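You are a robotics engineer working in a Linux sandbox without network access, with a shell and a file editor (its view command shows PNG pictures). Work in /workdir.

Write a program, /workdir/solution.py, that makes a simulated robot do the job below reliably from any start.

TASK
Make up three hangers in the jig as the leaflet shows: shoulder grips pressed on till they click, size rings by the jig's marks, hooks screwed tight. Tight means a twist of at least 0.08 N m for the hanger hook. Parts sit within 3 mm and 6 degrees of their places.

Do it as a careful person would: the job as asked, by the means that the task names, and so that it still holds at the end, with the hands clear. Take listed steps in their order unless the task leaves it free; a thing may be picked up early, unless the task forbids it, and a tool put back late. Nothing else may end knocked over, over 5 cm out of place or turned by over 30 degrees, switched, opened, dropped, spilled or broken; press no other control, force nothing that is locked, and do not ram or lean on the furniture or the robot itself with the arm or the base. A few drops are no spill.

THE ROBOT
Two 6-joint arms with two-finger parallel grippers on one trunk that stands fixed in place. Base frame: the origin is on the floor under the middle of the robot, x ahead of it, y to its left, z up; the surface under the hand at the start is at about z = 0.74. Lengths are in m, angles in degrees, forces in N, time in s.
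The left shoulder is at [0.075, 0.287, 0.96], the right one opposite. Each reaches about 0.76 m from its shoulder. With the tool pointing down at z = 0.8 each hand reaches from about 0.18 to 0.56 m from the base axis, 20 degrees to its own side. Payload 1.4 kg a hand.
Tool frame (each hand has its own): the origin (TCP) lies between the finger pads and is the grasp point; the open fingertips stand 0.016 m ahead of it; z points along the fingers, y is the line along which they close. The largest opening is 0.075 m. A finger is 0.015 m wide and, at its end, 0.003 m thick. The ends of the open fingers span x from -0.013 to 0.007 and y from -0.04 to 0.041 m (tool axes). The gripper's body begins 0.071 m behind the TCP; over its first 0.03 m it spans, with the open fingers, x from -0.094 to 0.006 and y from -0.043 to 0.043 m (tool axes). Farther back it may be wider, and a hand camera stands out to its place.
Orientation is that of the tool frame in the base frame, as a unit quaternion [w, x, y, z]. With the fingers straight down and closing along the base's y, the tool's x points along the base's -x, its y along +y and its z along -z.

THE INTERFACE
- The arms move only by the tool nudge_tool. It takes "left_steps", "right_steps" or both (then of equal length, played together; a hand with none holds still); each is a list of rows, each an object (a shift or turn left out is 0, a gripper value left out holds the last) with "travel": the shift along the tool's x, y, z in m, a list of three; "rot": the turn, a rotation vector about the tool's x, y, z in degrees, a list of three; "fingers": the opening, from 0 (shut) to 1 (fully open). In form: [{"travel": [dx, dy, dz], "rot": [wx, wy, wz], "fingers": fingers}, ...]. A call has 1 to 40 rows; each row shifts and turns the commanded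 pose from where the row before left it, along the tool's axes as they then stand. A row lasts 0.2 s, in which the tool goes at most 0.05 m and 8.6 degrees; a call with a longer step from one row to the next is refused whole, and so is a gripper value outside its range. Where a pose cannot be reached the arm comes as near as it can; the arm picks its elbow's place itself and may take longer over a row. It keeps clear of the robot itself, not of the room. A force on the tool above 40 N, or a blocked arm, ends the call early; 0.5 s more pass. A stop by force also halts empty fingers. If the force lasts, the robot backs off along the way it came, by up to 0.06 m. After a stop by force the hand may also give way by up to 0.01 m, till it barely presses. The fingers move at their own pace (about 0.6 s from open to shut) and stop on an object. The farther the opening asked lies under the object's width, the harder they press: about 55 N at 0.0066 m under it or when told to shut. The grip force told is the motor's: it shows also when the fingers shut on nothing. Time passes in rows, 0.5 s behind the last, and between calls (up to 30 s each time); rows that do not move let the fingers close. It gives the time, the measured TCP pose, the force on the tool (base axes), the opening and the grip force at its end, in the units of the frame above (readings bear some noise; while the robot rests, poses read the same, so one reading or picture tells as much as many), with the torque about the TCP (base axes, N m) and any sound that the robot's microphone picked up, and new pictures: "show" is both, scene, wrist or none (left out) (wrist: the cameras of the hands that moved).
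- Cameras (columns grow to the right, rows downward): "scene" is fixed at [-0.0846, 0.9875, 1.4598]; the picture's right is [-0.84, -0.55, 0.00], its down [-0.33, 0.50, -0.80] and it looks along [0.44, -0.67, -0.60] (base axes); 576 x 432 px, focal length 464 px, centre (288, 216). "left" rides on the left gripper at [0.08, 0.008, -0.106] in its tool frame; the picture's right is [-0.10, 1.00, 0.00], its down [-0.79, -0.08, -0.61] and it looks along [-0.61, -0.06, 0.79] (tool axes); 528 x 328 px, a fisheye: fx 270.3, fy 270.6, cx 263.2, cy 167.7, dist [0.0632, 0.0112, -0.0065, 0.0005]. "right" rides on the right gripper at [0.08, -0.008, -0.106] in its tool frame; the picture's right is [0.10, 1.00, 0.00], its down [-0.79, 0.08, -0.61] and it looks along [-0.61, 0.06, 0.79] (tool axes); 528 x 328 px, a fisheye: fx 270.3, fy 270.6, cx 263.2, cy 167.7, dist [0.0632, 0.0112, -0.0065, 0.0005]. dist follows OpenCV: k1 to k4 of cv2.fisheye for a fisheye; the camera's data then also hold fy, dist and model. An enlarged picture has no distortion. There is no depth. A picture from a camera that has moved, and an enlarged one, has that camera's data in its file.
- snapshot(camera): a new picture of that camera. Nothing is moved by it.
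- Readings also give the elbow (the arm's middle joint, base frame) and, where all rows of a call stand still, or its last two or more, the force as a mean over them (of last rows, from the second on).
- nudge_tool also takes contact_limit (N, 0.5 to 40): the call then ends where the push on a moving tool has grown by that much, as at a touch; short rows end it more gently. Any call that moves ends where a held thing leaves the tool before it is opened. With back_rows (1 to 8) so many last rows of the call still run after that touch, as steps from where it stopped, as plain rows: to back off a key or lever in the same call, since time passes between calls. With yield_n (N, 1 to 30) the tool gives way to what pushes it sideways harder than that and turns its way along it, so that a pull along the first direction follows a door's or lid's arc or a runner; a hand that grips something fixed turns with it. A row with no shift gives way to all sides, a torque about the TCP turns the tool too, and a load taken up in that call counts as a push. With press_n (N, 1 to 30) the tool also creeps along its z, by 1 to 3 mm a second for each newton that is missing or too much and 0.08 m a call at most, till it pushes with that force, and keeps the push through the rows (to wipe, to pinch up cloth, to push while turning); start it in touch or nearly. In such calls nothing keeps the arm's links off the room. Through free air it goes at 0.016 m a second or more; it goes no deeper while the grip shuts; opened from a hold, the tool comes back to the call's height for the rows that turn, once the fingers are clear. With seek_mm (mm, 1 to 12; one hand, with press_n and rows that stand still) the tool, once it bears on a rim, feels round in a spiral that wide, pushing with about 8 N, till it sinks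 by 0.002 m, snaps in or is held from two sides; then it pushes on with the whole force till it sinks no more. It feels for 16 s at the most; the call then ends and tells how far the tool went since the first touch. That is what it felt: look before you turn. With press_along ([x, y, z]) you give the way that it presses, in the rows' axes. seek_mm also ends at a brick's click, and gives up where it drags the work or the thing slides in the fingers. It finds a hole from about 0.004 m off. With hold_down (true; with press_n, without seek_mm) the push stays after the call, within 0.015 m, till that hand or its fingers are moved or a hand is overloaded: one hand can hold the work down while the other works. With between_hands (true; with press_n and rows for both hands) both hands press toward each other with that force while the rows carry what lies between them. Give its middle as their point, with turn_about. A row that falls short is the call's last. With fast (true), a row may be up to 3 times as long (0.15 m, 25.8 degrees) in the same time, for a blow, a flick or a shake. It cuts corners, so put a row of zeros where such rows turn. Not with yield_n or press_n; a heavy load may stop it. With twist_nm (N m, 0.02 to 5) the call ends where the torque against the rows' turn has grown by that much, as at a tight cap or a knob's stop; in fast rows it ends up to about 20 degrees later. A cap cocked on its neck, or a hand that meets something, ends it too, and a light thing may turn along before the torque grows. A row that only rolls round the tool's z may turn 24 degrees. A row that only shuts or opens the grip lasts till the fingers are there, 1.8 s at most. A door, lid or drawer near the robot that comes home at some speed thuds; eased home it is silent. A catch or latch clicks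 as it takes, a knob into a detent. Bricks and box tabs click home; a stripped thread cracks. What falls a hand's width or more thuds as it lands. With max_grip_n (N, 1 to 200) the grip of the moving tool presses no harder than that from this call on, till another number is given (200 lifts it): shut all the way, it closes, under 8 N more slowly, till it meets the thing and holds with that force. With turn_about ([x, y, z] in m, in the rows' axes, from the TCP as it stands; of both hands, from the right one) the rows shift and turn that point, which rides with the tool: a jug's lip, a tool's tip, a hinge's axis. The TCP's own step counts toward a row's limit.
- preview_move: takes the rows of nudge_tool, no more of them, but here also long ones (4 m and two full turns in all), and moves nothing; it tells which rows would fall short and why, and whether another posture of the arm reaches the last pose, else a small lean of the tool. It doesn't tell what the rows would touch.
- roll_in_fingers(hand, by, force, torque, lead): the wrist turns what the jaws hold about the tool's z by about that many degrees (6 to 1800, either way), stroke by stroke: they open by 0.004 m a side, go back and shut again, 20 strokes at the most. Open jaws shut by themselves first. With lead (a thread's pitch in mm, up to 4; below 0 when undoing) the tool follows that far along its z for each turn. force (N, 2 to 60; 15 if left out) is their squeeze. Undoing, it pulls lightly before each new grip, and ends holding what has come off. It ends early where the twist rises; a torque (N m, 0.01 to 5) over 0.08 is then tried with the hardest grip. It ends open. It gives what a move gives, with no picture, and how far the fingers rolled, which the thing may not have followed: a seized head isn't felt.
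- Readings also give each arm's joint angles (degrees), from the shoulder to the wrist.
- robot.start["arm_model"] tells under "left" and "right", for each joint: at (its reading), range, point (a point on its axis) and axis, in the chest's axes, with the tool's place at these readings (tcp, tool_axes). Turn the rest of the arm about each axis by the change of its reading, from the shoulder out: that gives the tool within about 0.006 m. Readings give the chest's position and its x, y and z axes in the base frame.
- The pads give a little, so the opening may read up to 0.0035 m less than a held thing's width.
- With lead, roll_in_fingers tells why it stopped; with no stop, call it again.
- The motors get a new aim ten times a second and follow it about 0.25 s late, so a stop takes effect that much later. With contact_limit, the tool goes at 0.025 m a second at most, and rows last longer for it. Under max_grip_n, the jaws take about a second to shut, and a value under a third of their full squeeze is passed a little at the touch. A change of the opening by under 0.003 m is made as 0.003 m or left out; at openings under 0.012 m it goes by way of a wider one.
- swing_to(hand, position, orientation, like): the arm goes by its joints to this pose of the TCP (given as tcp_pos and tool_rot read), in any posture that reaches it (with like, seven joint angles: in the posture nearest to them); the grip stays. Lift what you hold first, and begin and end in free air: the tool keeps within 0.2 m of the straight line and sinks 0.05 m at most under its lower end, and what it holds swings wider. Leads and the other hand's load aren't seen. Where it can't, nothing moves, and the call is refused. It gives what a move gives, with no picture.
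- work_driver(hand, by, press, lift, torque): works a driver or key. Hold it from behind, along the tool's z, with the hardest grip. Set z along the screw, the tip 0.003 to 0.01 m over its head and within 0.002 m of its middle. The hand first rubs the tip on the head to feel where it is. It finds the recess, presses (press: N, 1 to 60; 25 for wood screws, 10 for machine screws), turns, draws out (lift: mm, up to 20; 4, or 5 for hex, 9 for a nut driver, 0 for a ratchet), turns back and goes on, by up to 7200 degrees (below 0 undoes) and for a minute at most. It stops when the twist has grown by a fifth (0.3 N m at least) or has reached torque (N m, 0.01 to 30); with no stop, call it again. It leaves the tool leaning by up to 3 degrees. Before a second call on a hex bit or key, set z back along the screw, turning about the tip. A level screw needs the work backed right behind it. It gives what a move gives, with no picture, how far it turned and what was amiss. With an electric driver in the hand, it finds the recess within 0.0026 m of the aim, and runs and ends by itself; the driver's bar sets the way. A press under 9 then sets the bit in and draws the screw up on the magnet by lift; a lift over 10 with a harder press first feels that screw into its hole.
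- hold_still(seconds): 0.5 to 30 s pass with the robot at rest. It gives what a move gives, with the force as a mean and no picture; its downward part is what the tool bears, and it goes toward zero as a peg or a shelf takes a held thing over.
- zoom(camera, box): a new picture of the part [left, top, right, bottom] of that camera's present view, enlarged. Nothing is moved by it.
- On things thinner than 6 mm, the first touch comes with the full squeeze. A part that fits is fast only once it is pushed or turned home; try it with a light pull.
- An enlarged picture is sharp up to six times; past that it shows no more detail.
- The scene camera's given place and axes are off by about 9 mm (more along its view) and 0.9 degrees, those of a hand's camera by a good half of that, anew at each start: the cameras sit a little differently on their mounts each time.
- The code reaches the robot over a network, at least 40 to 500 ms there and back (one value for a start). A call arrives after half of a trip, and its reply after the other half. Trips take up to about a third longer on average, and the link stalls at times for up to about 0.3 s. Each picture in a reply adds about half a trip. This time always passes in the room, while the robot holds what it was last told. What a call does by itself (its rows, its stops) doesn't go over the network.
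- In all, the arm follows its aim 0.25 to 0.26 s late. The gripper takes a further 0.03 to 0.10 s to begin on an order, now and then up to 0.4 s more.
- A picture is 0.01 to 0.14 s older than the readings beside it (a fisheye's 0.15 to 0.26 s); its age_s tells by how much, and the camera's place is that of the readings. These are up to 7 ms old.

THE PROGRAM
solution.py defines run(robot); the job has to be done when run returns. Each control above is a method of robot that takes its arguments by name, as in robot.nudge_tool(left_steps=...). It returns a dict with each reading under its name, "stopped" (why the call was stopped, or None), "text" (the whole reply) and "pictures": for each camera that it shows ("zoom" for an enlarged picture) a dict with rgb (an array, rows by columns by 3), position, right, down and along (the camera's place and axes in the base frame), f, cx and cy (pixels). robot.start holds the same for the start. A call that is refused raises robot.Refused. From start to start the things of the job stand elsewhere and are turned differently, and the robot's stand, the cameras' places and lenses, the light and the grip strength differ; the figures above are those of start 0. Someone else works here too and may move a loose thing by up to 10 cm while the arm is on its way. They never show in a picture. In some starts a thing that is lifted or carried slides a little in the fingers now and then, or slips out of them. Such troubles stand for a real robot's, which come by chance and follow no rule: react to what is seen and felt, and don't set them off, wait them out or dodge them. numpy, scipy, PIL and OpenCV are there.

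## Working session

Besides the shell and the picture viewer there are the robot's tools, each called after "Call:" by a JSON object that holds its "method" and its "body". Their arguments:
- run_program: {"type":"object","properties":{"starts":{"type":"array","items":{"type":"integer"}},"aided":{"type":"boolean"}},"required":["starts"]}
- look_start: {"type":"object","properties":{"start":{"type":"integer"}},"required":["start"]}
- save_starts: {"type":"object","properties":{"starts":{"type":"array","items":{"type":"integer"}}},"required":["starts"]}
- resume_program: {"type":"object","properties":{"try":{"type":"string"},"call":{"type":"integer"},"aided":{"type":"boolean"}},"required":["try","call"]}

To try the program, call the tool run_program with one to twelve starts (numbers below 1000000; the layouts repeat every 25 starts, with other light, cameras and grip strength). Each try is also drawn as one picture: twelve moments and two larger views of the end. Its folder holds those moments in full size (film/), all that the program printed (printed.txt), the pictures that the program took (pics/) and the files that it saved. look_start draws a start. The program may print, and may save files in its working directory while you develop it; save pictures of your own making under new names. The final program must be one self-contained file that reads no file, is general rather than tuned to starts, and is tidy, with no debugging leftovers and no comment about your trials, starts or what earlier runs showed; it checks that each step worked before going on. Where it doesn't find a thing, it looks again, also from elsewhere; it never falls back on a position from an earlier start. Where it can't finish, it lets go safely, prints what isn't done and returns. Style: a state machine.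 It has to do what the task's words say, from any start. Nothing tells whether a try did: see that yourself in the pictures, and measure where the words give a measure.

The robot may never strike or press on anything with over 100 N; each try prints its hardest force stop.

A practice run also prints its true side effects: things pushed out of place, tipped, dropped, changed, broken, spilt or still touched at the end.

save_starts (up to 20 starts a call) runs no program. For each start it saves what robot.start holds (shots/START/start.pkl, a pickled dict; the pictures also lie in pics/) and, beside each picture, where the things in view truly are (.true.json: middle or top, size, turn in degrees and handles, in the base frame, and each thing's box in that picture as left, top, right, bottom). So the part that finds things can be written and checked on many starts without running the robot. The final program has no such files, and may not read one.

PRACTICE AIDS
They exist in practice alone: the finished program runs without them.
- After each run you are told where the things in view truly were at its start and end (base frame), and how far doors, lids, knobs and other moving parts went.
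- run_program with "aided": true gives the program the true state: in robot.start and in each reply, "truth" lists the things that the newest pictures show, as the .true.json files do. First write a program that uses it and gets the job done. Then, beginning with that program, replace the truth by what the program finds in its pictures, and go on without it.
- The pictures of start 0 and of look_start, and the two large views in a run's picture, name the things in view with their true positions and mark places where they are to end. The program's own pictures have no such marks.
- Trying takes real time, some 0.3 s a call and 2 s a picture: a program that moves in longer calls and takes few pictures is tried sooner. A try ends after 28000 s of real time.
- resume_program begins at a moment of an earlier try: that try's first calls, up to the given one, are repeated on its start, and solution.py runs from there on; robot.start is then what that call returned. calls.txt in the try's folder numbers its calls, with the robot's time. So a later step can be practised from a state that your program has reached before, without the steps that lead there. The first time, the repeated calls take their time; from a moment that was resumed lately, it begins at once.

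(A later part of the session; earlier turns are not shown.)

```bash
cd /workdir && cat src/a_geometry.py src/b_vision.py
```

```text
import collections
import functools
import itertools

import cv2
import numpy as np
from scipy.sparse.csgraph import dijkstra
from scipy.spatial import ConvexHull
from scipy.spatial.transform import Rotation

MM = 0.001
DEG = np.pi / 180
MM_DEG = np.array([MM, MM, MM, DEG, DEG, DEG])


# ---------------------------------------------------------------- poses

def unit(v):
    v = np.asarray(v, float)
    return v / (np.linalg.norm(v, axis=-1, keepdims=True) + 1e-12)


def rx(deg):
    c, s = np.cos(deg * DEG), np.sin(deg * DEG)
    return np.array([[1, 0, 0, 0], [0, c, -s, 0], [0, s, c, 0], [0, 0, 0, 1.0]])


def ry(deg):
    c, s = np.cos(deg * DEG), np.sin(deg * DEG)
    return np.array([[c, 0, s, 0], [0, 1, 0, 0], [-s, 0, c, 0], [0, 0, 0, 1.0]])


def rz(deg):
    c, s = np.cos(deg * DEG), np.sin(deg * DEG)
    return np.array([[c, -s, 0, 0], [s, c, 0, 0], [0, 0, 1, 0], [0, 0, 0, 1.0]])


def shift(x=0.0, y=0.0, z=0.0):
    pose = np.eye(4)
    pose[:3, 3] = x, y, z
    return pose


def inverse(pose):
    out = np.eye(4)
    out[:3, :3] = pose[:3, :3].T
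    out[:3, 3] = -pose[:3, :3].T @ pose[:3, 3]
    return out


def carry(pose, points):
    return np.asarray(points, float) @ pose[:3, :3].T + pose[:3, 3]


def from_step(step):
    """Pose of a step: a shift (m) and a rotation vector (rad)."""
    pose = shift(*step[:3])
    pose[:3, :3] = cv2.Rodrigues(np.array(step[3:], float))[0]
    return pose


def step_between(a, b):
    """The step that leads from pose a to pose b, in the axes of a."""
    pose = inverse(a) @ b
    return np.r_[pose[:3, 3], Rotation.from_matrix(pose[:3, :3]).as_rotvec()]


def step_map(pose):
    """Turns a small step in a pose's axes into the same motion in its parent's axes."""
    turn, place = pose[:3, :3], pose[:3, 3]
    return np.block([[turn, np.cross(place, turn.T).T], [np.zeros((3, 3)), turn]])


def raised(pose, height):
    return shift(z=height) @ pose


def aimed(azimuth, tilt):
    """Tool axes: fingers down, then leaning out toward the azimuth with the camera trailing."""
    return rz(azimuth) @ ry(180 - tilt)


def heading(axis):
    return np.arctan2(axis[1], axis[0]) / DEG


def wrap(deg, period=360):
    return (deg + period / 2) % period - period / 2


def angle_between(a, b):
    return np.arccos(np.clip(unit(a) @ unit(b), -1, 1)) / DEG


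# ---------------------------------------------------------------- arm kinematics

SIDE = {'left': 1, 'right': -1}
JOINT_LOW = np.array([-148, -88, 2, -88, 2, -118.0])
JOINT_HIGH = np.array([173, 118, 175, 88, 178, 118.0])
SHOULDER_OUT, UPPER_ARM, FOREARM, FOREARM_OFF = 0.02, 0.264, 0.245, 0.06
WRIST, HAND, HAND_OFF = 0.07404, 0.16625, 0.044
LINK_MASSES = ((1, 1.3, (0, 0, 0.13)), (2, 1.0, (-0.04, 0, 0.12)), (3, 0.45, (0, 0, 0.05)),
               (4, 0.4, (0, 0, 0.02)), (5, 0.7, (-0.04, 0, -0.09)))


def arm_base(hand):
    return np.array([0.06, 0.3 * SIDE[hand], 0.96])


def link_poses(q, hand):
    """Poses of the six links; the last one is the tool frame."""
    s = SIDE[hand]
    steps = (shift(*arm_base(hand)) @ rz(-s * q[0]),
             shift(SHOULDER_OUT) @ ry(q[1]),
             shift(z=UPPER_ARM) @ ry(q[2]),
             shift(-FOREARM_OFF, 0, FOREARM) @ ry(q[3]),
             shift(z=WRIST) @ rx(-s * (q[4] - 90)),
             shift(z=HAND) @ rz(-s * q[5]) @ shift(HAND_OFF))
    return list(itertools.accumulate(steps, np.matmul))


def forward(q, hand):
    return link_poses(q, hand)[-1]


def joints_for(poses, hand):
    """Joint angles (degrees) that give a tool pose, or each of an array of them; NaN where out of reach."""
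    s = SIDE[hand]
    across, ahead = poses[..., :3, 0], poses[..., :3, 2]
    wrist = poses[..., :3, 3] - HAND_OFF * across - HAND * ahead - arm_base(hand)
    pan = np.arctan2(wrist[..., 1], wrist[..., 0])
    outward = np.stack([np.cos(pan), np.sin(pan), 0 * pan], -1)
    sideways = np.stack([-np.sin(pan), np.cos(pan), 0 * pan], -1)
    pitch = np.arctan2((ahead * outward).sum(-1), ahead[..., 2]) % (2 * np.pi)
    lean = np.arcsin(np.clip(-(ahead * sideways).sum(-1), -1, 1))
    unrolled = unit(np.cross(sideways, ahead))
    roll = np.arctan2((across * np.cross(ahead, unrolled)).sum(-1), (across * unrolled).sum(-1))
    out = np.hypot(wrist[..., 0], wrist[..., 1]) - SHOULDER_OUT - WRIST * np.sin(pitch)
    up = wrist[..., 2] - WRIST * np.cos(pitch)
    fore = np.hypot(FOREARM, FOREARM_OFF)
    c = (out * out + up * up - UPPER_ARM ** 2 - fore ** 2) / (2 * UPPER_ARM * fore)
    bend = np.where(abs(c) <= 1, np.arccos(np.clip(c, -1, 1)), np.nan)
    shoulder = np.arctan2(out, up) - np.arctan2(fore * np.sin(bend), UPPER_ARM + fore * c)
    elbow = bend + np.arctan2(FOREARM_OFF, FOREARM)
    q = np.stack([-s * pan, shoulder, elbow, pitch - shoulder - elbow, np.pi / 2 - s * lean, -s * roll], -1)
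    return q / DEG + 0 * bend[..., None]


def strain(q):
    """How awkward a posture is: 0 is easy, infinite is out of reach or at a joint's end."""
    room = np.minimum(q - JOINT_LOW, JOINT_HIGH - q)
    room[..., 2] = np.minimum(room[..., 2], 2 * (q[..., 2] - 26))
    room[..., 4] = 0.6 * room[..., 4]
    cost = (np.clip(1 - room / 40, 0, 1) ** 2).sum(-1)
    return np.where(room.min(-1) > 5, cost, np.inf)


def jacobian(q, hand, point=None):
    """Velocity (m) of a point that rides with the tool, and turn (rad), per degree of each joint."""
    links, s = link_poses(q, hand), SIDE[hand]
    point = links[5][:3, 3] if point is None else point
    links[5] = links[5] @ shift(-HAND_OFF)
    axes = np.array([sign * link[:3, k] for link, k, sign in zip(links, (2, 1, 1, 1, 0, 2), (-s, 1, 1, 1, -s, -s))])
    arms = point - np.array([link[:3, 3] for link in links])
    return np.vstack([np.cross(axes, arms).T, axes.T]) * DEG


def gravity_torques(q, hand):
    links, torques = link_poses(q, hand), np.zeros(6)
    axes = {1: links[1][:3, 1], 2: links[2][:3, 1], 3: links[3][:3, 1], 4: -SIDE[hand] * links[4][:3, 0]}
    for k, mass, middle in LINK_MASSES:
        centre = carry(links[k], middle)
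        for j in range(1, min(k, 4) + 1):
            lever = centre - links[j][:3, 3]
            torques[j] -= 9.81 * mass * (axes[j][0] * lever[1] - axes[j][1] * lever[0])
    return torques
# ---------------------------------------------------------------- pictures

class View:
    """One picture with its lens; `pose` is where the camera is taken to be."""

    def __init__(self, picture):
        self.rgb = picture['rgb']
        self.smooth = cv2.GaussianBlur(self.rgb.astype(np.float32), (0, 0), 0.8)
        u, _, v = np.linalg.svd(np.array([picture[k] for k in ('right', 'down', 'along')], float).T)
        self.pose = shift(*picture['position'])
        self.pose[:3, :3] = u @ v
        self.focal = np.array([picture['f'], picture.get('fy', picture['f'])])
        self.centre = np.array([picture['cx'], picture['cy']]) - 0.5
        self.dist = np.array(picture['dist']) if picture.get('model') == 'fisheye' else None

    def _stretch(self, theta):
        t2, k = theta * theta, self.dist
        return 1 + t2 * (k[0] + t2 * (k[1] + t2 * (k[2] + t2 * k[3])))

    def pixels(self, points):
        """Pixels of points given in the camera's frame."""
        if self.dist is None:
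            return points[..., :2] / np.maximum(points[..., 2:], 1e-4) * self.focal + self.centre
        radius = np.hypot(points[..., 0], points[..., 1]) + 1e-12
        theta = np.minimum(np.arctan2(radius, points[..., 2]), 1.6)
        return points[..., :2] * (theta * self._stretch(theta) / radius)[..., None] * self.focal + self.centre

    def project(self, points):
        return self.pixels(carry(inverse(self.pose), points))

    def rays(self, pixels):
        flat = (np.asarray(pixels, float) - self.centre) / self.focal
        if self.dist is None:
            local = np.concatenate([flat, np.ones_like(flat[..., :1])], -1)
        else:
            radius = np.linalg.norm(flat, axis=-1, keepdims=True) + 1e-12
            theta = radius
            for _ in range(6):
                theta = radius / self._stretch(theta)
            local = np.concatenate([flat * np.sin(theta) / radius, np.cos(theta)], -1)
        return unit(local) @ self.pose[:3, :3].T

    def on_level(self, pixels, z):
        rays = self.rays(pixels)
        return self.pose[:3, 3] + rays * (z - self.pose[2, 3]) / np.minimum(rays[..., 2:], -1e-3)

    def inside(self, pixels, margin=2):
        size = np.array(self.rgb.shape[1::-1])
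        return ((pixels >= margin) & (pixels <= size - 1 - margin)).all(-1)

    def sample(self, pixels, image=None):
        """Interpolated values at pixels of shape (n, m, 2)."""
        pixels = pixels.astype(np.float32)
        return cv2.remap(self.smooth if image is None else image, pixels[..., 0], pixels[..., 1],
                         cv2.INTER_LINEAR, borderMode=cv2.BORDER_REPLICATE)


# ---------------------------------------------------------------- shapes

class Solid:
    """A convex body, as far as it hides things."""

    def __init__(self, corners):
        hull = ConvexHull(corners)
        self.corners, self.planes = hull.points[hull.vertices], np.unique(hull.equations.round(6), axis=0)
        self.middle = (self.corners.min(0) + self.corners.max(0)) / 2
        self.radius = np.linalg.norm(self.corners - self.middle, axis=1).max()

    def hides(self, eye, points, margin):
        """Which points lie behind the body, grown by the margin, as seen from the eye."""
        back = eye - points
        along = np.clip(((self.middle - points) * back).sum(1) / (back * back).sum(1), 0, 1)
        near = np.linalg.norm(points + along[:, None] * back - self.middle, axis=1) < self.radius + abs(margin)
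        out = np.zeros(len(points), bool)
        if near.any():
            height = points[near] @ self.planes[:, :3].T + self.planes[:, 3] - margin
            rate = back[near] @ self.planes[:, :3].T
            rate[rate == 0] = 1e-12
            enter = np.where(rate < 0, -height / rate, 0).max(1)
            leave = np.where(rate > 0, -height / rate, 1).min(1)
            out[near] = np.maximum(enter, 0) < np.minimum(leave, 1)
        return out

    def distance(self, points):
        """A lower bound of each point's distance from the body; negative inside."""
        return (points @ self.planes[:, :3].T + self.planes[:, 3]).max(-1)


def extrude(outline, axis, low, high):
    """Corners (m) of an outline (mm) drawn out along an axis."""
    outline = np.array(outline, float)
    return np.vstack([np.insert(outline, axis, end, 1) for end in (low, high)]) * MM


def rectangle(a0, a1, b0, b1):
    return [(a0, b0), (a1, b0), (a1, b1), (a0, b1)]


def block(x0, x1, y0, y1, z0, z1):
    return extrude(rectangle(x0, x1, y0, y1), 2, z0, z1)


def rounded(corners, radius):
    """Corners of a body grown all round by a radius (mm)."""
    return (corners[:, None] + np.vstack([np.eye(3), -np.eye(3)]) * radius * MM).reshape(-1, 3)


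def prism_edges(corners, radius=0.0):
    n = len(corners) // 2
    pairs = [(i + k, (i + 1) % n + k) for k in (0, n) for i in range(n)] + [(i, i + n) for i in range(n)]
    return [(corners[a], corners[b], radius * MM) for a, b in pairs]


def disc(radius, sides=24):
    turns = np.arange(sides) * 2 * np.pi / sides
    return radius * np.c_[np.cos(turns), np.sin(turns)]


def path_edges(points, radius=0.0):
    """Edges along a path (mm). With a radius they are round rods, which show their two flanks."""
    points = np.array(points, float) * MM
    return [(a, b, radius * MM) for a, b in zip(points[:-1], points[1:])]


def rim(radius, z):
    points = np.insert(disc(radius, 36), 2, z, 1)
    return path_edges(np.vstack([points, points[:1]]))


class Shape:
    """A thing's solids and the edges that it shows in a picture."""

    def __init__(self, solids, edges=(), spacing=2 * MM):
        self.solids = [Solid(corners) for corners in solids]
        self.corners = np.vstack([solid.corners for solid in self.solids])
        rows = [np.zeros((0, 7))]
        for a, b, radius in edges:
            count = max(1, int(round(np.linalg.norm(b - a) / spacing)))
            points = a + (b - a) * ((np.arange(count) + 0.5) / count)[:, None]
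            rows += [np.c_[points, np.tile([*unit(b - a), flank], (count, 1))] for flank in {radius, -radius}]
        rows = np.vstack(rows)
        self.points, self.tangents, self.flanks = rows[:, :3], rows[:, 3:6], rows[:, 6:]
        both = np.vstack([self.corners, self.points])
        self.low, self.high = both.min(0), both.max(0)
        self.middle, self.radius = (self.low + self.high) / 2, np.linalg.norm(self.high - self.low) / 2

    def distance(self, points, most):
        """A lower bound of the least distance of these points from the solids, capped at `most`."""
        near = points[((points > self.low - most) & (points < self.high + most)).all(1)]
        return min([most] + [solid.distance(near).min() for solid in self.solids if len(near)])

    def hides(self, eye, points, margin):
        out = np.zeros(len(points), bool)
        for solid in self.solids:
            out |= solid.hides(eye, points, margin)
        return out

    def edge_points(self, eye):
        return self.points + self.flanks * unit(np.cross(self.tangents, eye - self.points))

    def outline(self, eye):
        """Edge points and their directions that an eye (in the thing's frame) sees."""
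        points = self.edge_points(eye)
        seen = ~self.hides(eye, points, -0.15 * MM)
        return points[seen], self.tangents[seen]


def separation(shape, pose, other, other_pose, most):
    """How far apart two placed shapes are, capped at `most`."""
    between = inverse(other_pose) @ pose
    if np.linalg.norm(carry(between, shape.middle) - other.middle) > shape.radius + other.radius + most:
        return most
    return min(other.distance(carry(between, shape.points), most),
               shape.distance(carry(inverse(between), other.points), most))


def unhidden(view, points, screens, margin=0.7 * MM):
    """Which points are in the picture and not behind a screen, that is a (shape, pose)."""
    seen = view.inside(view.project(points), 4)
    for shape, pose in screens:
        back = inverse(pose)
        seen[seen] = ~shape.hides(carry(back, view.pose[:3, 3]), carry(back, points[seen]), margin)
    return seen


# ---------------------------------------------------------------- fitting shapes to pictures

MODEL_ERROR, INDEPENDENT_EDGES = 0.12 * MM, 24


class Trace:
    """The edges of a picture that lie near a shape's outline."""

    def __init__(self, view, shape, pose, screens, reach, most=700):
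        self.view, self.to_camera = view, inverse(view.pose)
        points, tangents = shape.outline(carry(inverse(pose), view.pose[:3, 3]))
        seen = np.flatnonzero(unhidden(view, carry(pose, points), screens))
        if len(seen) > most:
            seen = seen[np.linspace(0, len(seen) - 1, most).astype(int)]
        points, tangents = points[seen], tangents[seen]
        pixels = view.project(carry(pose, points))
        along = view.project(carry(pose, points + tangents * 1e-5)) - pixels
        length = np.linalg.norm(along, axis=1)
        keep = length > 0.25 * np.median(length) if len(length) else np.zeros(0, bool)
        self.points, self.pixels, along = points[keep], pixels[keep], unit(along[keep])
        self.normals = np.c_[-along[:, 1], along[:, 0]]
        self.offsets = self.strength = np.zeros((len(self.points), 1))
        if len(self.points):
            self._find_edges(along, reach)

    def _find_edges(self, along, reach):
        steps = np.arange(-reach - 1.5, reach + 1.6, 0.5)
        line = self.pixels[:, None] + steps[:, None] * self.normals[:, None]
        strands = [self.view.sample(line + k * along[:, None]) for k in (-1.5, 0, 1.5)]
        profile = sum(strands) / 3
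        across = np.linalg.norm(profile[:, 2:] - profile[:, :-2], axis=2)
        lengthwise = np.linalg.norm(strands[2] - strands[0], axis=2)[:, 2:-2] / 3
        before, here, after = across[:, :-2], across[:, 1:-1], across[:, 2:]
        peak = (here >= before) & (here > after) & (lengthwise < 0.6 * here)
        contrast = here / (0.5 * profile[:, 2:-2].mean(2) + 40)
        strength = np.where(peak, np.clip((contrast - 0.02) / 0.07, 0, 1), 0)
        offsets = steps[2:-2] + 0.25 * (after - before) / np.maximum(2 * here - before - after, 1e-3)
        best = np.argsort(-strength + 1e-3 * abs(steps[2:-2]), axis=1)[:, :6]
        self.offsets, self.strength = np.take_along_axis(offsets, best, 1), np.take_along_axis(strength, best, 1)

    def pull(self, pose, width):
        """Per point: how far the edge lies off (px), a weight, and the change per step of the pose."""
        placed = self.to_camera @ pose
        local = carry(placed, self.points)
        pixels = self.view.pixels(local)
        gaps = self.offsets - ((pixels - self.pixels) * self.normals).sum(1)[:, None]
        likely = self.strength * np.exp(-0.5 * (gaps / width) ** 2)
        total = likely.sum(1) + 1e-9
        slope = np.stack([((self.view.pixels(local + 1e-6 * axis) - pixels) * self.normals).sum(1) * 1e6
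                          for axis in placed[:3, :3].T], 1)
        return (likely * gaps).sum(1) / total, total / (total + 0.25), np.c_[slope, np.cross(self.points, slope)]


class Fit:
    """A shape's pose fitted to pictures, from a guess whose doubt is given per axis of the shape (m, rad)."""

    def __init__(self, shape, views, guess, doubt, screens=(), reaches=(8, 4, 2), start=None, most=700):
        doubt = np.asarray(doubt, float)
        prior = np.diag(doubt ** -2.0) if doubt.ndim == 1 else np.linalg.inv(doubt)
        self.pose = guess if start is None else start
        self.information, self.support, self.count = np.zeros((6, 6)), 0.0, 0
        for reach in reaches:
            traces = [Trace(view, shape, self.pose, screens, reach, most) for view in views]
            self.count = sum(len(trace.points) for trace in traces)
            if self.count < 8:
                self.support = 0.0
                break
            for width in np.geomspace(reach / 2, max(reach / 5, 0.6), 4):
                gaps, weights, slopes = map(np.concatenate, zip(*(t.pull(self.pose, width) for t in traces)))
                noise = max(width / 2, 0.4) ** 2 + (MODEL_ERROR * np.linalg.norm(slopes[:, :3], axis=1)) ** 2
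                weights = weights / (noise * max(1.0, weights.sum() / (INDEPENDENT_EDGES * len(views))))
                self.information = slopes.T @ (slopes * weights[:, None])
                pull = slopes.T @ (weights * gaps) - prior @ step_between(guess, self.pose)
                self.pose = self.pose @ from_step(np.linalg.solve(self.information + prior, pull))
            self.support = np.concatenate([t.pull(self.pose, 0.9)[1] for t in traces]).mean() / 0.8
        self.covariance, moved = np.linalg.inv(self.information + prior), step_between(guess, self.pose)
        self.surprise = moved @ prior @ moved


def best_shifts(view, shape, pose, screens, reach, count=3):
    """Shifts (px) of a shape's outline within the reach that lay it best on the picture's edges."""
    trace = Trace(view, shape, pose, screens, 1, 400)
    if len(trace.points) < 8:
        return []
    light = 0.5 * view.smooth.mean(2) + 40
    gx, gy = (cv2.Sobel(view.smooth, cv2.CV_32F, a, b, scale=1 / 8) for a, b in ((1, 0), (0, 1)))
    bins = np.round(np.arctan2(trace.normals[:, 1], trace.normals[:, 0]) * 8 / np.pi).astype(int) % 8
    score = np.zeros((2 * reach + 1, 2 * reach + 1), np.float32)
    for k in np.unique(bins):
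        c, s = np.float32(np.cos(k * np.pi / 8)), np.float32(np.sin(k * np.pi / 8))
        edge = np.linalg.norm(c * gx + s * gy, axis=2) - 1.5 * np.linalg.norm(c * gy - s * gx, axis=2)
        edge = cv2.dilate(np.clip((edge / light - 0.02) / 0.08, 0, 1), np.ones((3, 3)))
        edge = np.pad(cv2.GaussianBlur(edge, (0, 0), 1.2), reach, constant_values=edge.mean())
        for u, v in np.round(trace.pixels[bins == k]).astype(int):
            score += edge[v:v + 2 * reach + 1, u:u + 2 * reach + 1]
    rows, cols = np.nonzero(score == cv2.dilate(score, np.ones((9, 9))))
    order = np.argsort(-score[rows, cols])[:count]
    return [(trace.pixels.mean(0), np.array([cols[i], rows[i]]) - reach) for i in order]


def search_fit(shape, view, guess, doubt, screens, count=3):
    """Like Fit, for a guess that may be many pixels off; the doubt is a covariance."""
    fits = [Fit(shape, [view], guess, doubt, screens)]
    eye = shift(*view.pose[:3, 3])
    distance = np.linalg.norm(carry(guess, shape.middle) - eye[:3, 3])
    reach = int(np.clip(3 * np.sqrt(doubt.diagonal()[:3].max()) * view.focal[0] / distance, 8, 150))
    for middle, offset in best_shifts(view, shape, guess, screens, reach, count):
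        turn = np.cross(view.rays(middle), view.rays(middle + offset))
        start = eye @ from_step(np.r_[0, 0, 0, turn]) @ inverse(eye) @ guess
        fits.append(Fit(shape, [view], guess, doubt, screens, (10, 6, 4, 2), start))
    most = max(fit.count for fit in fits) + 1
    return max(fits, key=lambda fit: fit.support * np.sqrt(fit.count / most) - 0.006 * fit.surprise)
```

```bash
cd /workdir && cat src/c_parts.py src/d_calibration.py src/e_arm.py
```

```text
# ---------------------------------------------------------------- the things of the job (outlines in mm)

TABLE = 0.74
SLOTS = (-70 * MM, 0.0, 70 * MM)
REST_HEIGHT = 30.1 * MM
BAR_HEIGHT, STUD_HEIGHT, NOTCH_HEIGHT, NOTCH_MIDDLE = 74 * MM, 99 * MM, 19.6 * MM, 155.5 * MM
GRIP_HEIGHT, GRIP_SEAT = 15.7 * MM, 11 * MM
RING_HEIGHT = 14 * MM
LOOP_RADIUS, LOOP_HEIGHT = 22 * MM, 59.8 * MM
HOLDER_HEIGHT = 12.2 * MM
PEGS = (-70 * MM, 0.0, 70 * MM)


def make_jig():
    """Origin: middle of the plate's underside; x runs across the slots, y along them."""
    prisms = []
    for s in (-1, 1):
        prisms.append(block(-95, 95, s * 142.2, s * 194.7, 12.1, 29.8))
        stop = [(180.7, 29.8), (195, 29.8), (195, 39.05), (185, 39.05), (180.7, 34)]
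        prisms.append(extrude([(s * y, z) for y, z in stop], 0, -95, 95))
        for a, b in ((-99.85, -76.55), (-63.45, -6.55), (6.55, 63.45), (76.55, 99.85)):
            post = [(a, 12.1), (b, 12.1), (b, 68), (b - 3.8, 76), (a + 3.8, 76), (a, 68)]
            prisms.append(extrude(post, 1, s * 75 - 6.95, s * 75 + 6.95))
    plate = block(-104, 104, -198.2, 198.2, 0.2, 12.1)
    edges = [edge for corners in prisms for edge in prism_edges(corners)] + prism_edges(plate)[4:8]
    return Shape(prisms + [plate], edges)


def make_bar():
    """Origin: on the stud's axis, level with the feet; y runs along the bar, z along the stud."""
    half = [(0, 45.4), (22.45, 45.4), (132.6, 1.3), (178.5, 1.3), (178.5, 22.2), (174.8, 22.2), (173.5, 18.2),
            (138.8, 18.2), (136.8, 22.6), (132.2, 22.9), (21.9, 72.3), (0, 72.3)]
    wood = [block(-4.55, 4.55, -21.9, 21.9, 45.4, 72.3)]
    edges = path_edges(np.linspace((0, 0, 74.5), (0, 0, 97), 40), 2.4)
    for s in (-1, 1):
        for corners in ((1, 2, 9, 10), (2, 7, 8, 9), (2, 3, 6, 7), (3, 4, 5, 6)):
            wood.append(extrude([(s * half[k][0], half[k][1]) for k in corners], 0, -4.55, 4.55))
        for x in (-4.55, 4.55):
            edges += path_edges([(x, s * y, z) for y, z in half], 1.3)
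        edges += path_edges([(-4.55, s * 178.5, 22.2), (4.55, s * 178.5, 22.2)], 1.3)
    return Shape([rounded(corners, 1.3) for corners in wood] + [extrude(disc(2.1, 8), 2, 73, 99)], edges)


def make_grip():
    """Origin: between the feet; y runs along the channel."""
    legs = [extrude([(s * 10.25, 0), (s * 10.25, 9.5), (s * 6.3, 9.5), (s * 6.3, 2), (s * 8, 0)], 1, -16, 16)
            for s in (-1, 1)]
    back = block(-9.35, 9.35, -15.1, 15.1, 10.3, 14.9)
    return Shape(legs + [rounded(back, 0.8)],
                 prism_edges(legs[0]) + prism_edges(legs[1]) + prism_edges(back, 0.8)[4:], MM)


def make_ring():
    edges = rim(10.03, 0.7) + rim(10.03, 13.15) + rim(9.3, 14) + rim(2.9, 13.9)
    return Shape([np.vstack([extrude(disc(10.03), 2, 0.7, 13.15), extrude(disc(9.3), 2, 0, 13.9)])],
                 edges + path_edges(np.linspace((0, 0, 0.7), (0, 0, 13.15), 20), 10.03), MM)


def make_hook():
    """Origin: middle of the ferrule's mouth; the loop lies in the x-z plane and is open toward +x."""
    turns = np.linspace(236, -15, 15) * DEG
    wire = np.vstack([[(0, 0, 18.5), (0, 0, 32)], np.c_[22 * np.cos(turns), 0 * turns, 59.8 + 22 * np.sin(turns)]])
    edges = rim(6.42, 0) + rim(6.42, 14) + path_edges(np.linspace((0, 0, 0), (0, 0, 14), 25), 6.42)
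    rods = [rounded(np.array([a, b]) * MM, 1.2) for a, b in zip(wire[:-2:2], wire[2::2])]
    return Shape([np.vstack([extrude(disc(6.42), 2, 0, 14), extrude(disc(2.2), 2, 14, 18.5)])] + rods,
                 edges + path_edges(wire, 1.7), 1.5 * MM)


def make_holder():
    """Origin: middle of the underside; the pegs stand along x."""
    plate = block(-94.7, 94.7, -21.75, 21.75, 0, 11.6)
    return Shape([plate], prism_edges(plate))


JIG, BAR, GRIP, RING, HOOK, HOLDER = make_jig(), make_bar(), make_grip(), make_ring(), make_hook(), make_holder()


# ---------------------------------------------------------------- the robot (link and tool frames)

def box_shape(*sizes):
    corners = block(*sizes)
    return Shape([corners], prism_edges(corners), 10 * MM)


LIMBS = {1: box_shape(-38, 38, -45, 45, 40, 290), 2: box_shape(-92, 25, -42, 42, -20, 250),
         3: box_shape(-40, 40, -42, 42, -20, 105)}


def camera_mount(hand):
    s = SIDE[hand]
    along = unit([-0.609, -0.0597 * s, 0.791])
    down = unit(np.cross(along, [-0.0975 * s, 0.9952, 0]))
    pose = shift(0.08, 0.008 * s, -0.106)
    pose[:3, :3] = np.c_[np.cross(down, along), down, along]
    return pose


def finger_points(points, side, gap):
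    return (np.array(points, float) + [0, gap / MM / 2, 0]) * [1, side, 1]


def finger_outline(gap):
    """The edges of both fingers that their own camera sees against the room."""
    inner = [(6.7, 0, 15.4), (-2.4, 0, 15.2), (-11.8, -0.1, 7.5), (-19.1, -0.1, -2.2), (-39.3, 0.5, -30.6)]
    outer = [(6.7, 2.6, 15.4), (7.3, 7.05, -12.1), (7.6, 13.4, -28.2), (8.1, 22.9, -52.6)]
    core = [(6.5, 0.2, 15), (-2.2, 0.2, 15), (-17.5, 0.2, -2), (6.7, 0.2, -2), (6.5, 2.3, 15), (7, 6.7, -12)]
    edges = [edge for side in (-1, 1) for path in (inner, outer, [(6.7, 0.7, 16.1), (6.7, 2, 16.1)])
             for edge in path_edges(finger_points(path, side, gap))]
    return Shape([finger_points(core, side, gap) * MM for side in (-1, 1)], edges, MM)


@functools.lru_cache(maxsize=None)
def hand_shape(gap_mm, with_camera=True):
    """Fingers, body and camera, for what they hide and what they may hit."""
    tip = [(6.7, 0, 16), (-2.4, 0, 16), (6.7, 2.6, 16), (-2.4, 2.6, 16), (-11.8, 0, 7.5), (-11.8, 3.5, 7.5),
           (7.3, 0, -12), (7.3, 7, -12), (-26.5, 0, -12), (-26.5, 5, -12)]
    root = tip[6:] + [(8.3, 2, -71), (8.1, 24, -52), (8.3, 27, -71), (-39.3, 0.5, -30.6), (-88, 2, -53),
                      (-88, 2, -71), (-88, 24, -71), (-88, 20, -53)]
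    solids = [finger_points(points, side, gap_mm * MM) * MM for side in (-1, 1) for points in (tip, root)]
    rail = max(46, gap_mm / 2 + 25)
    solids += [block(-94, 9, -rail, rail, -96, -64), extrude(disc(33, 8) - [44, 0], 2, -200, -96)]
    solids += [block(0, 102, -24, 24, -134, -90)] * with_camera
    return Shape(solids, [(corners[a], corners[b], 0.0) for corners in solids
                          for a, b in {tuple(sorted(pair)) for face in ConvexHull(corners).simplices
                                       for pair in itertools.combinations(face, 2)}], 6 * MM)


# ---------------------------------------------------------------- where an arm truly is

class Calibration:
    """A Kalman filter for the gap between an arm's joint readings and its true pose.

    The rows of the state are, per joint: offset, backlash, sag per N m, play under gravity;
    then as steps in mm and degrees: the base's error, the tool's error, and a local error
    that fades as the arm moves on.
    """
    MEAN = np.array([[0, 0, 0, 2.5, 0, 0], [-0.1, -0.07, 0, 0, -0.07, -0.07], [0, 0, 0, 0.6, 0, 0],
                     [0, 0, 0, 0.35, 0, 0], [0] * 6, [0] * 6, [0] * 6], float)
    DOUBT = np.array([[1.5, 1.5, 1.5, 2, 3, 3], [0.05] * 6, [0, 0.08, 0.08, 0.4, 0.3, 0], [0, 0, 0, 0.25, 0.08, 0],
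                      [25, 25, 8, 0.8, 0.8, 2], [1, 1, 1, 0.4, 0.4, 0.4], [0.7, 0.7, 0.7, 0.1, 0.1, 0.1]])
    PICTURE_NOISE = np.array([0.15, 0.15, 0.15, 0.03, 0.03, 0.03]) * MM_DEG
    FADE = 40.0

    def __init__(self, hand):
        self.hand, self.state = hand, self.MEAN.copy()
        self.covariance = np.diag(self.DOUBT.ravel() ** 2)

    def _terms(self, q, trend):
        torques = gravity_torques(q, self.hand)
        return np.array([np.ones(6), trend, torques, np.tanh(torques / 0.05)])

    def base_error(self):
        base = shift(*arm_base(self.hand))
        return base @ from_step(self.state[4] * MM_DEG) @ inverse(base)

    def _tool_error(self):
        return from_step((self.state[5] + self.state[6]) * MM_DEG)

    def _joint_error(self, q, trend):
        return (self.state[:4] * self._terms(q, trend)).sum(0)

    def links(self, q, trend=np.zeros(6)):
        base = self.base_error()
        links = [base @ link for link in link_poses(q + self._joint_error(q, trend), self.hand)]
        return links[:-1] + [links[-1] @ self._tool_error()]

    def tool(self, q, trend=np.zeros(6)):
        return self.links(q, trend)[-1]

    def rough_joints(self, poses):
        """Readings for an array of tool poses, to within a degree."""
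        return joints_for(inverse(self.base_error()) @ poses @ inverse(self._tool_error()), self.hand) - self.state[0]

    def joints(self, pose, trend=np.zeros(6)):
        """The readings at which the tool has this pose; NaN where it is out of reach."""
        q = self.rough_joints(pose)
        return q + self.state[0] - self._joint_error(q, trend)

    def sensitivity(self, q, trend):
        """The tool's step per unit of each entry of the state."""
        true = q + self._joint_error(q, trend)
        tool = forward(true, self.hand)
        per_joint = np.kron(np.eye(2), tool[:3, :3].T) @ jacobian(true, self.hand)
        per_base = step_map(inverse(tool) @ shift(*arm_base(self.hand))) * MM_DEG
        return np.hstack([per_joint * term for term in self._terms(q, trend)] + [per_base] + [np.diag(MM_DEG)] * 2)

    def fade(self, travel):
        keep = np.r_[np.ones(36), np.full(6, np.exp(-travel / self.FADE))]
        self.state = self.state * keep.reshape(7, 6)
        self.covariance = self.covariance * np.outer(keep, keep) + np.diag((1 - keep ** 2) * self.DOUBT.ravel() ** 2)

    def _seen_from(self, q, trend, pose):
        to_thing = step_map(inverse(pose) @ self.tool(q, trend))
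        slope = -to_thing @ self.sensitivity(q, trend)
        return slope, slope @ self.covariance @ slope.T + to_thing @ np.diag(self.PICTURE_NOISE ** 2) @ to_thing.T

    def doubt(self, q, trend, pose):
        """Covariance of where a thing at this pose will seem to be, in the thing's axes."""
        return self._seen_from(q, trend, pose)[1]

    def learn(self, q, trend, pose, fit, own_doubt):
        """Takes in a fit of a thing that has this pose to within a doubt of its own."""
        slope, doubt = self._seen_from(q, trend, pose)
        doubt = doubt + own_doubt
        gain = self.covariance @ slope.T @ np.linalg.inv(doubt)
        self.state = self.state + (gain @ step_between(pose, fit.pose)).reshape(7, 6)
        self.covariance = self.covariance - gain @ (doubt - fit.covariance) @ gain.T


# ---------------------------------------------------------------- driving an arm

FRICTION_LAG = np.array([0.18, 1.25, 0.77, 0.6, 0.63, 0.6])
NUDGE_SCATTER = np.array([0.06, 0.08, 0.1, 0.06, 0.05, 0.05])
STIFFNESS = np.array([80, 80, 80, 10, 10, 10]) * DEG
FULL_GAP = 0.075
PARKED = np.array([-35, -25, 95, 60, 90, 0.0])


class Trouble(Exception):
    """A step did not go as planned."""


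def best_nudge(slope, miss):
    """The joint changes that best undo a miss, given that each joint that moves lands a little off."""
    choices = []
    for used in itertools.product((0.0, 1.0), repeat=6):
        part = slope * used
        change = np.linalg.solve(part.T @ part + 0.05 * np.eye(6), part.T @ miss)
        choices.append((((miss - part @ change) ** 2).sum() + ((part * NUDGE_SCATTER) ** 2).sum(), change))
    return min(choices[1:], key=lambda choice: choice[0])[1]


class Arm:
    """One arm: its readings, its calibration, and moves planned in joint space."""

    def __init__(self, robot, hand):
        self.robot, self.hand = robot, hand
        self.model, self.camera = Calibration(hand), camera_mount(hand)
        self.q, self.trend = np.delete(robot.start[hand + '_joint angles'], 2), np.zeros(6)
        self.aim, self.synced, self.breakaway = self.q, False, np.array([FRICTION_LAG, FRICTION_LAG])
        self.lens, self.load, self.hold = View(robot.start['pictures'][hand]), None, None
        self.read(robot.start)

    def read(self, reply):
        """Takes in a reply; the joint and pose readings together are finer than either."""
        q = np.delete(reply[self.hand + '_joint angles'], 2)
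        miss = reply[self.hand + '_tcp_pos'] - forward(q, self.hand)[:3, 3]
        slope = jacobian(q, self.hand)[:3]
        q = q + slope.T @ np.linalg.solve(slope @ slope.T + np.eye(3) * (2.5 * MM) ** 2, miss)
        change = q - self.q
        self.trend = np.clip(self.trend + change / 0.15, -1, 1)
        self.model.fade(abs(change).max())
        self.q, self.reply = q, reply
        self.gap, self.force = reply[self.hand + '_finger_gap'], np.array(reply[self.hand + '_force'])
        return reply

    @property
    def tool(self):
        return self.model.tool(self.q, self.trend)

    def joints(self, pose):
        return self.model.joints(pose, self.trend)

    def rest(self, seconds=0.5):
        return self.read(self.robot.hold_still(seconds=seconds))

    def sync(self):
        """Makes the commanded pose known again by naming it outright."""
        pose = forward(self.q, self.hand)
        x, y, z, w = Rotation.from_matrix(pose[:3, :3]).as_quat()
        self.read(self.robot.swing_to(hand=self.hand, position=pose[:3, 3].tolist(), orientation=[w, x, y, z],
                                      like=np.insert(self.q, 2, 0).tolist()))
        self.aim, self.synced = joints_for(pose, self.hand), True

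    def _call(self, rows, **options):
        reply = self.read(self.robot.nudge_tool(**{self.hand + '_steps': rows}, **options))
        if reply['stopped']:
            self.aim, self.synced = self.q.copy(), False
        return reply

    def drive(self, aims, pace=1.0, dwell=0, **options):
        """Commands these joint angles in turn. Pace 1 is full speed; `dwell` adds rows at rest."""
        rows, pose = [], forward(self.aim, self.hand)
        for aim in aims:
            speeds = np.array([jacobian(q, self.hand) @ (aim - self.aim) for q in np.linspace(self.aim, aim, 7)])
            size = max((np.linalg.norm(speeds.reshape(-1, 2, 3), axis=2) / [0.04, 7 * DEG]).max(),
                       abs(aim - self.aim).max() / 6)
            for q in np.linspace(self.aim, aim, int(size / pace) + 2)[1:]:
                last, pose = pose, forward(q, self.hand)
                step = step_between(last, pose)
                rows.append({'travel': step[:3].tolist(), 'rot': (step[3:] / DEG).tolist()})
            self.aim = np.array(aim, float)
        rows += [{}] * dwell
        for first in range(0, len(rows), 40):
            reply = self._call(rows[first:first + 40], **options)
            if reply['stopped']:
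                break
        return reply

    def move(self, path, pace=1.0, **options):
        """Takes the joints along a path, each aimed ahead by what friction will hold it back."""
        aims, last = [], self.q
        for q in path:
            aims.append(q + FRICTION_LAG * np.clip((q - last) / 0.15, -1, 1))
            last = q
        return self.drive(aims, pace, **options)

    def glide(self, goal, pace=0.4, **options):
        """Takes the tool to a pose in a straight line."""
        start = self.tool
        step = step_between(start, goal)
        count = int(max(np.linalg.norm(step[:3]) / (8 * MM), np.linalg.norm(step[3:]) / (4 * DEG))) + 1
        path = [self.joints(start @ from_step(step * (k + 1) / count)) for k in range(count)]
        if not np.isfinite(path).all():
            raise Trouble(f'the {self.hand} arm cannot reach that far')
        return self.move(path, pace, **options)

    def relax(self):
        """Commands the present posture, so that no joint creeps on."""
        return self.drive([self.q])

    def settle(self, goal, tolerance, point=np.zeros(3), tries=14):
        """Nudges single joints till the tool has the goal pose. The tolerance (mm, degrees) is in the
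        room's axes and holds for a point that rides with the tool. Tells whether it got there."""
        for attempt in range(tries + 1):
            tool = self.tool
            here = carry(tool, point)
            miss = np.r_[carry(goal, point) - here, tool[:3, :3] @ step_between(tool, goal)[3:]] / MM_DEG / tolerance
            if abs(miss).max() <= 1 or attempt == tries:
                return abs(miss).max() <= 1
            slope = jacobian(self.q, self.hand, carry(forward(self.q, self.hand), point))
            self.nudge(best_nudge(slope / (MM_DEG * tolerance)[:, None], miss))

    def landing(self, point, height):
        """The readings at which the shoulder alone brings a point that rides with the tool to this height."""
        q = self.q.copy()
        for _ in range(3):
            rate = jacobian(q, self.hand, carry(forward(q, self.hand), point))[2, 1]
            q[1] += (height - carry(self.model.tool(q, self.trend), point)[2]) / rate
        return q

    def line_up(self, goal, tolerance, point, tries=16):
        """Nudges the other joints till the shoulder alone would lower the tool onto the goal pose."""
        target, scale = carry(goal, point), (MM_DEG * tolerance)[:, None]
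        for attempt in range(tries + 1):
            q = self.landing(point, target[2])
            tool = self.model.tool(q, self.trend)
            miss = np.r_[target - carry(tool, point), tool[:3, :3] @ step_between(tool, goal)[3:]] / scale[:, 0]
            if abs(miss).max() <= 1 or attempt == tries:
                NOTE('lined', attempt, miss * tolerance)
                return abs(miss).max() <= 1
            slope = jacobian(q, self.hand, carry(forward(q, self.hand), point))
            self.nudge(best_nudge((slope - np.outer(slope[:, 1], slope[2] / slope[2, 1])) / scale, miss))

    def lower(self, point, height):
        """Lowers a point that rides with the tool to this height by the shoulder alone."""
        aim = self.landing(point, height) + FRICTION_LAG * [0, 1, 0, 0, 0, 0]
        return self.drive([aim], 0.06, dwell=2)

    def pushing(self, q, force, point):
        """The command that makes a blocked point of the tool push with this force."""
        torques = jacobian(q, self.hand, carry(forward(q, self.hand), point))[:3].T @ force / DEG
        return q + torques / STIFFNESS + FRICTION_LAG * np.clip(torques / STIFFNESS / FRICTION_LAG, -1, 1)

    def nudge(self, change):
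        """Pushes joints just past their friction and lets go again; learns how hard to push."""
        start, way, joints = self.q, np.sign(change), np.arange(6)
        side = (way > 0).astype(int)
        self.drive([start + change + way * self.breakaway[side, joints]] * 3 + [start + change])
        short = np.clip(way * (start + change - self.q), -0.4, 0.4)
        stuck = abs(self.q - start) < 0.4 * abs(change)
        self.breakaway[side, joints] += 0.3 * short + 0.06 * stuck
        self.breakaway = np.clip(self.breakaway, 0, FRICTION_LAG + 1.0)

    def fingers(self, gap, force=200):
        return self._call([{'fingers': float(np.clip(gap / FULL_GAP, 0, 1))}], max_grip_n=force)

    def look(self, point=None, radius=0.0):
        """A picture from the hand's camera: whole, or enlarged about a ball in the room."""
        pose = self.tool @ self.camera
        if point is None:
            view = View(self.robot.snapshot(camera=self.hand)['pictures'][self.hand])
        else:
            lens, local = self.lens, carry(inverse(pose), point)
            half = np.clip(lens.focal[0] * np.arctan2(radius, np.linalg.norm(local)), 40, 163)
            middle = np.clip(lens.pixels(local), half, np.array(lens.rgb.shape[1::-1]) - half)
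            box = np.r_[middle - half, middle + half].round().astype(int).tolist()
            view = View(self.robot.zoom(camera=self.hand, box=box)['pictures']['zoom'])
        view.pose = pose
        return view

    def find_camera(self, view):
        """Finds the camera's true place on the hand from where it sees the fingers."""
        view.pose, outline = camera_mount(self.hand), finger_outline(self.gap)
        fits = []
        for depth in (-10 * MM, 0, 10 * MM):
            guess = shift(*view.pose[:3, 2] * depth)
            for middle, offset in best_shifts(view, outline, guess, (), 45, 2):
                start = shift(*(view.rays(middle + offset) - view.rays(middle)) * (0.13 + depth)) @ guess
                fits.append(Fit(outline, [view], np.eye(4), [8 * MM] * 3 + [0.5 * DEG] * 3, (), (6, 4, 2), start))
        best = max(fits, key=lambda fit: fit.support)
        if best.support > 0.7:
            self.camera = inverse(best.pose) @ view.pose
        return best.support > 0.7

    def screen(self):
        """The hand as something that hides part of its own picture."""
        return hand_shape(round(self.gap / MM), False), self.tool

    def body(self):
        """The arm and its hand as placed shapes; none while it is parked out of the way."""
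        if abs(self.q - PARKED).max() < 5:
            return []
        links = self.model.links(self.q)
        return [(hand_shape(round(self.gap / MM)), links[-1])] + [(shape, links[k]) for k, shape in LIMBS.items()]
```

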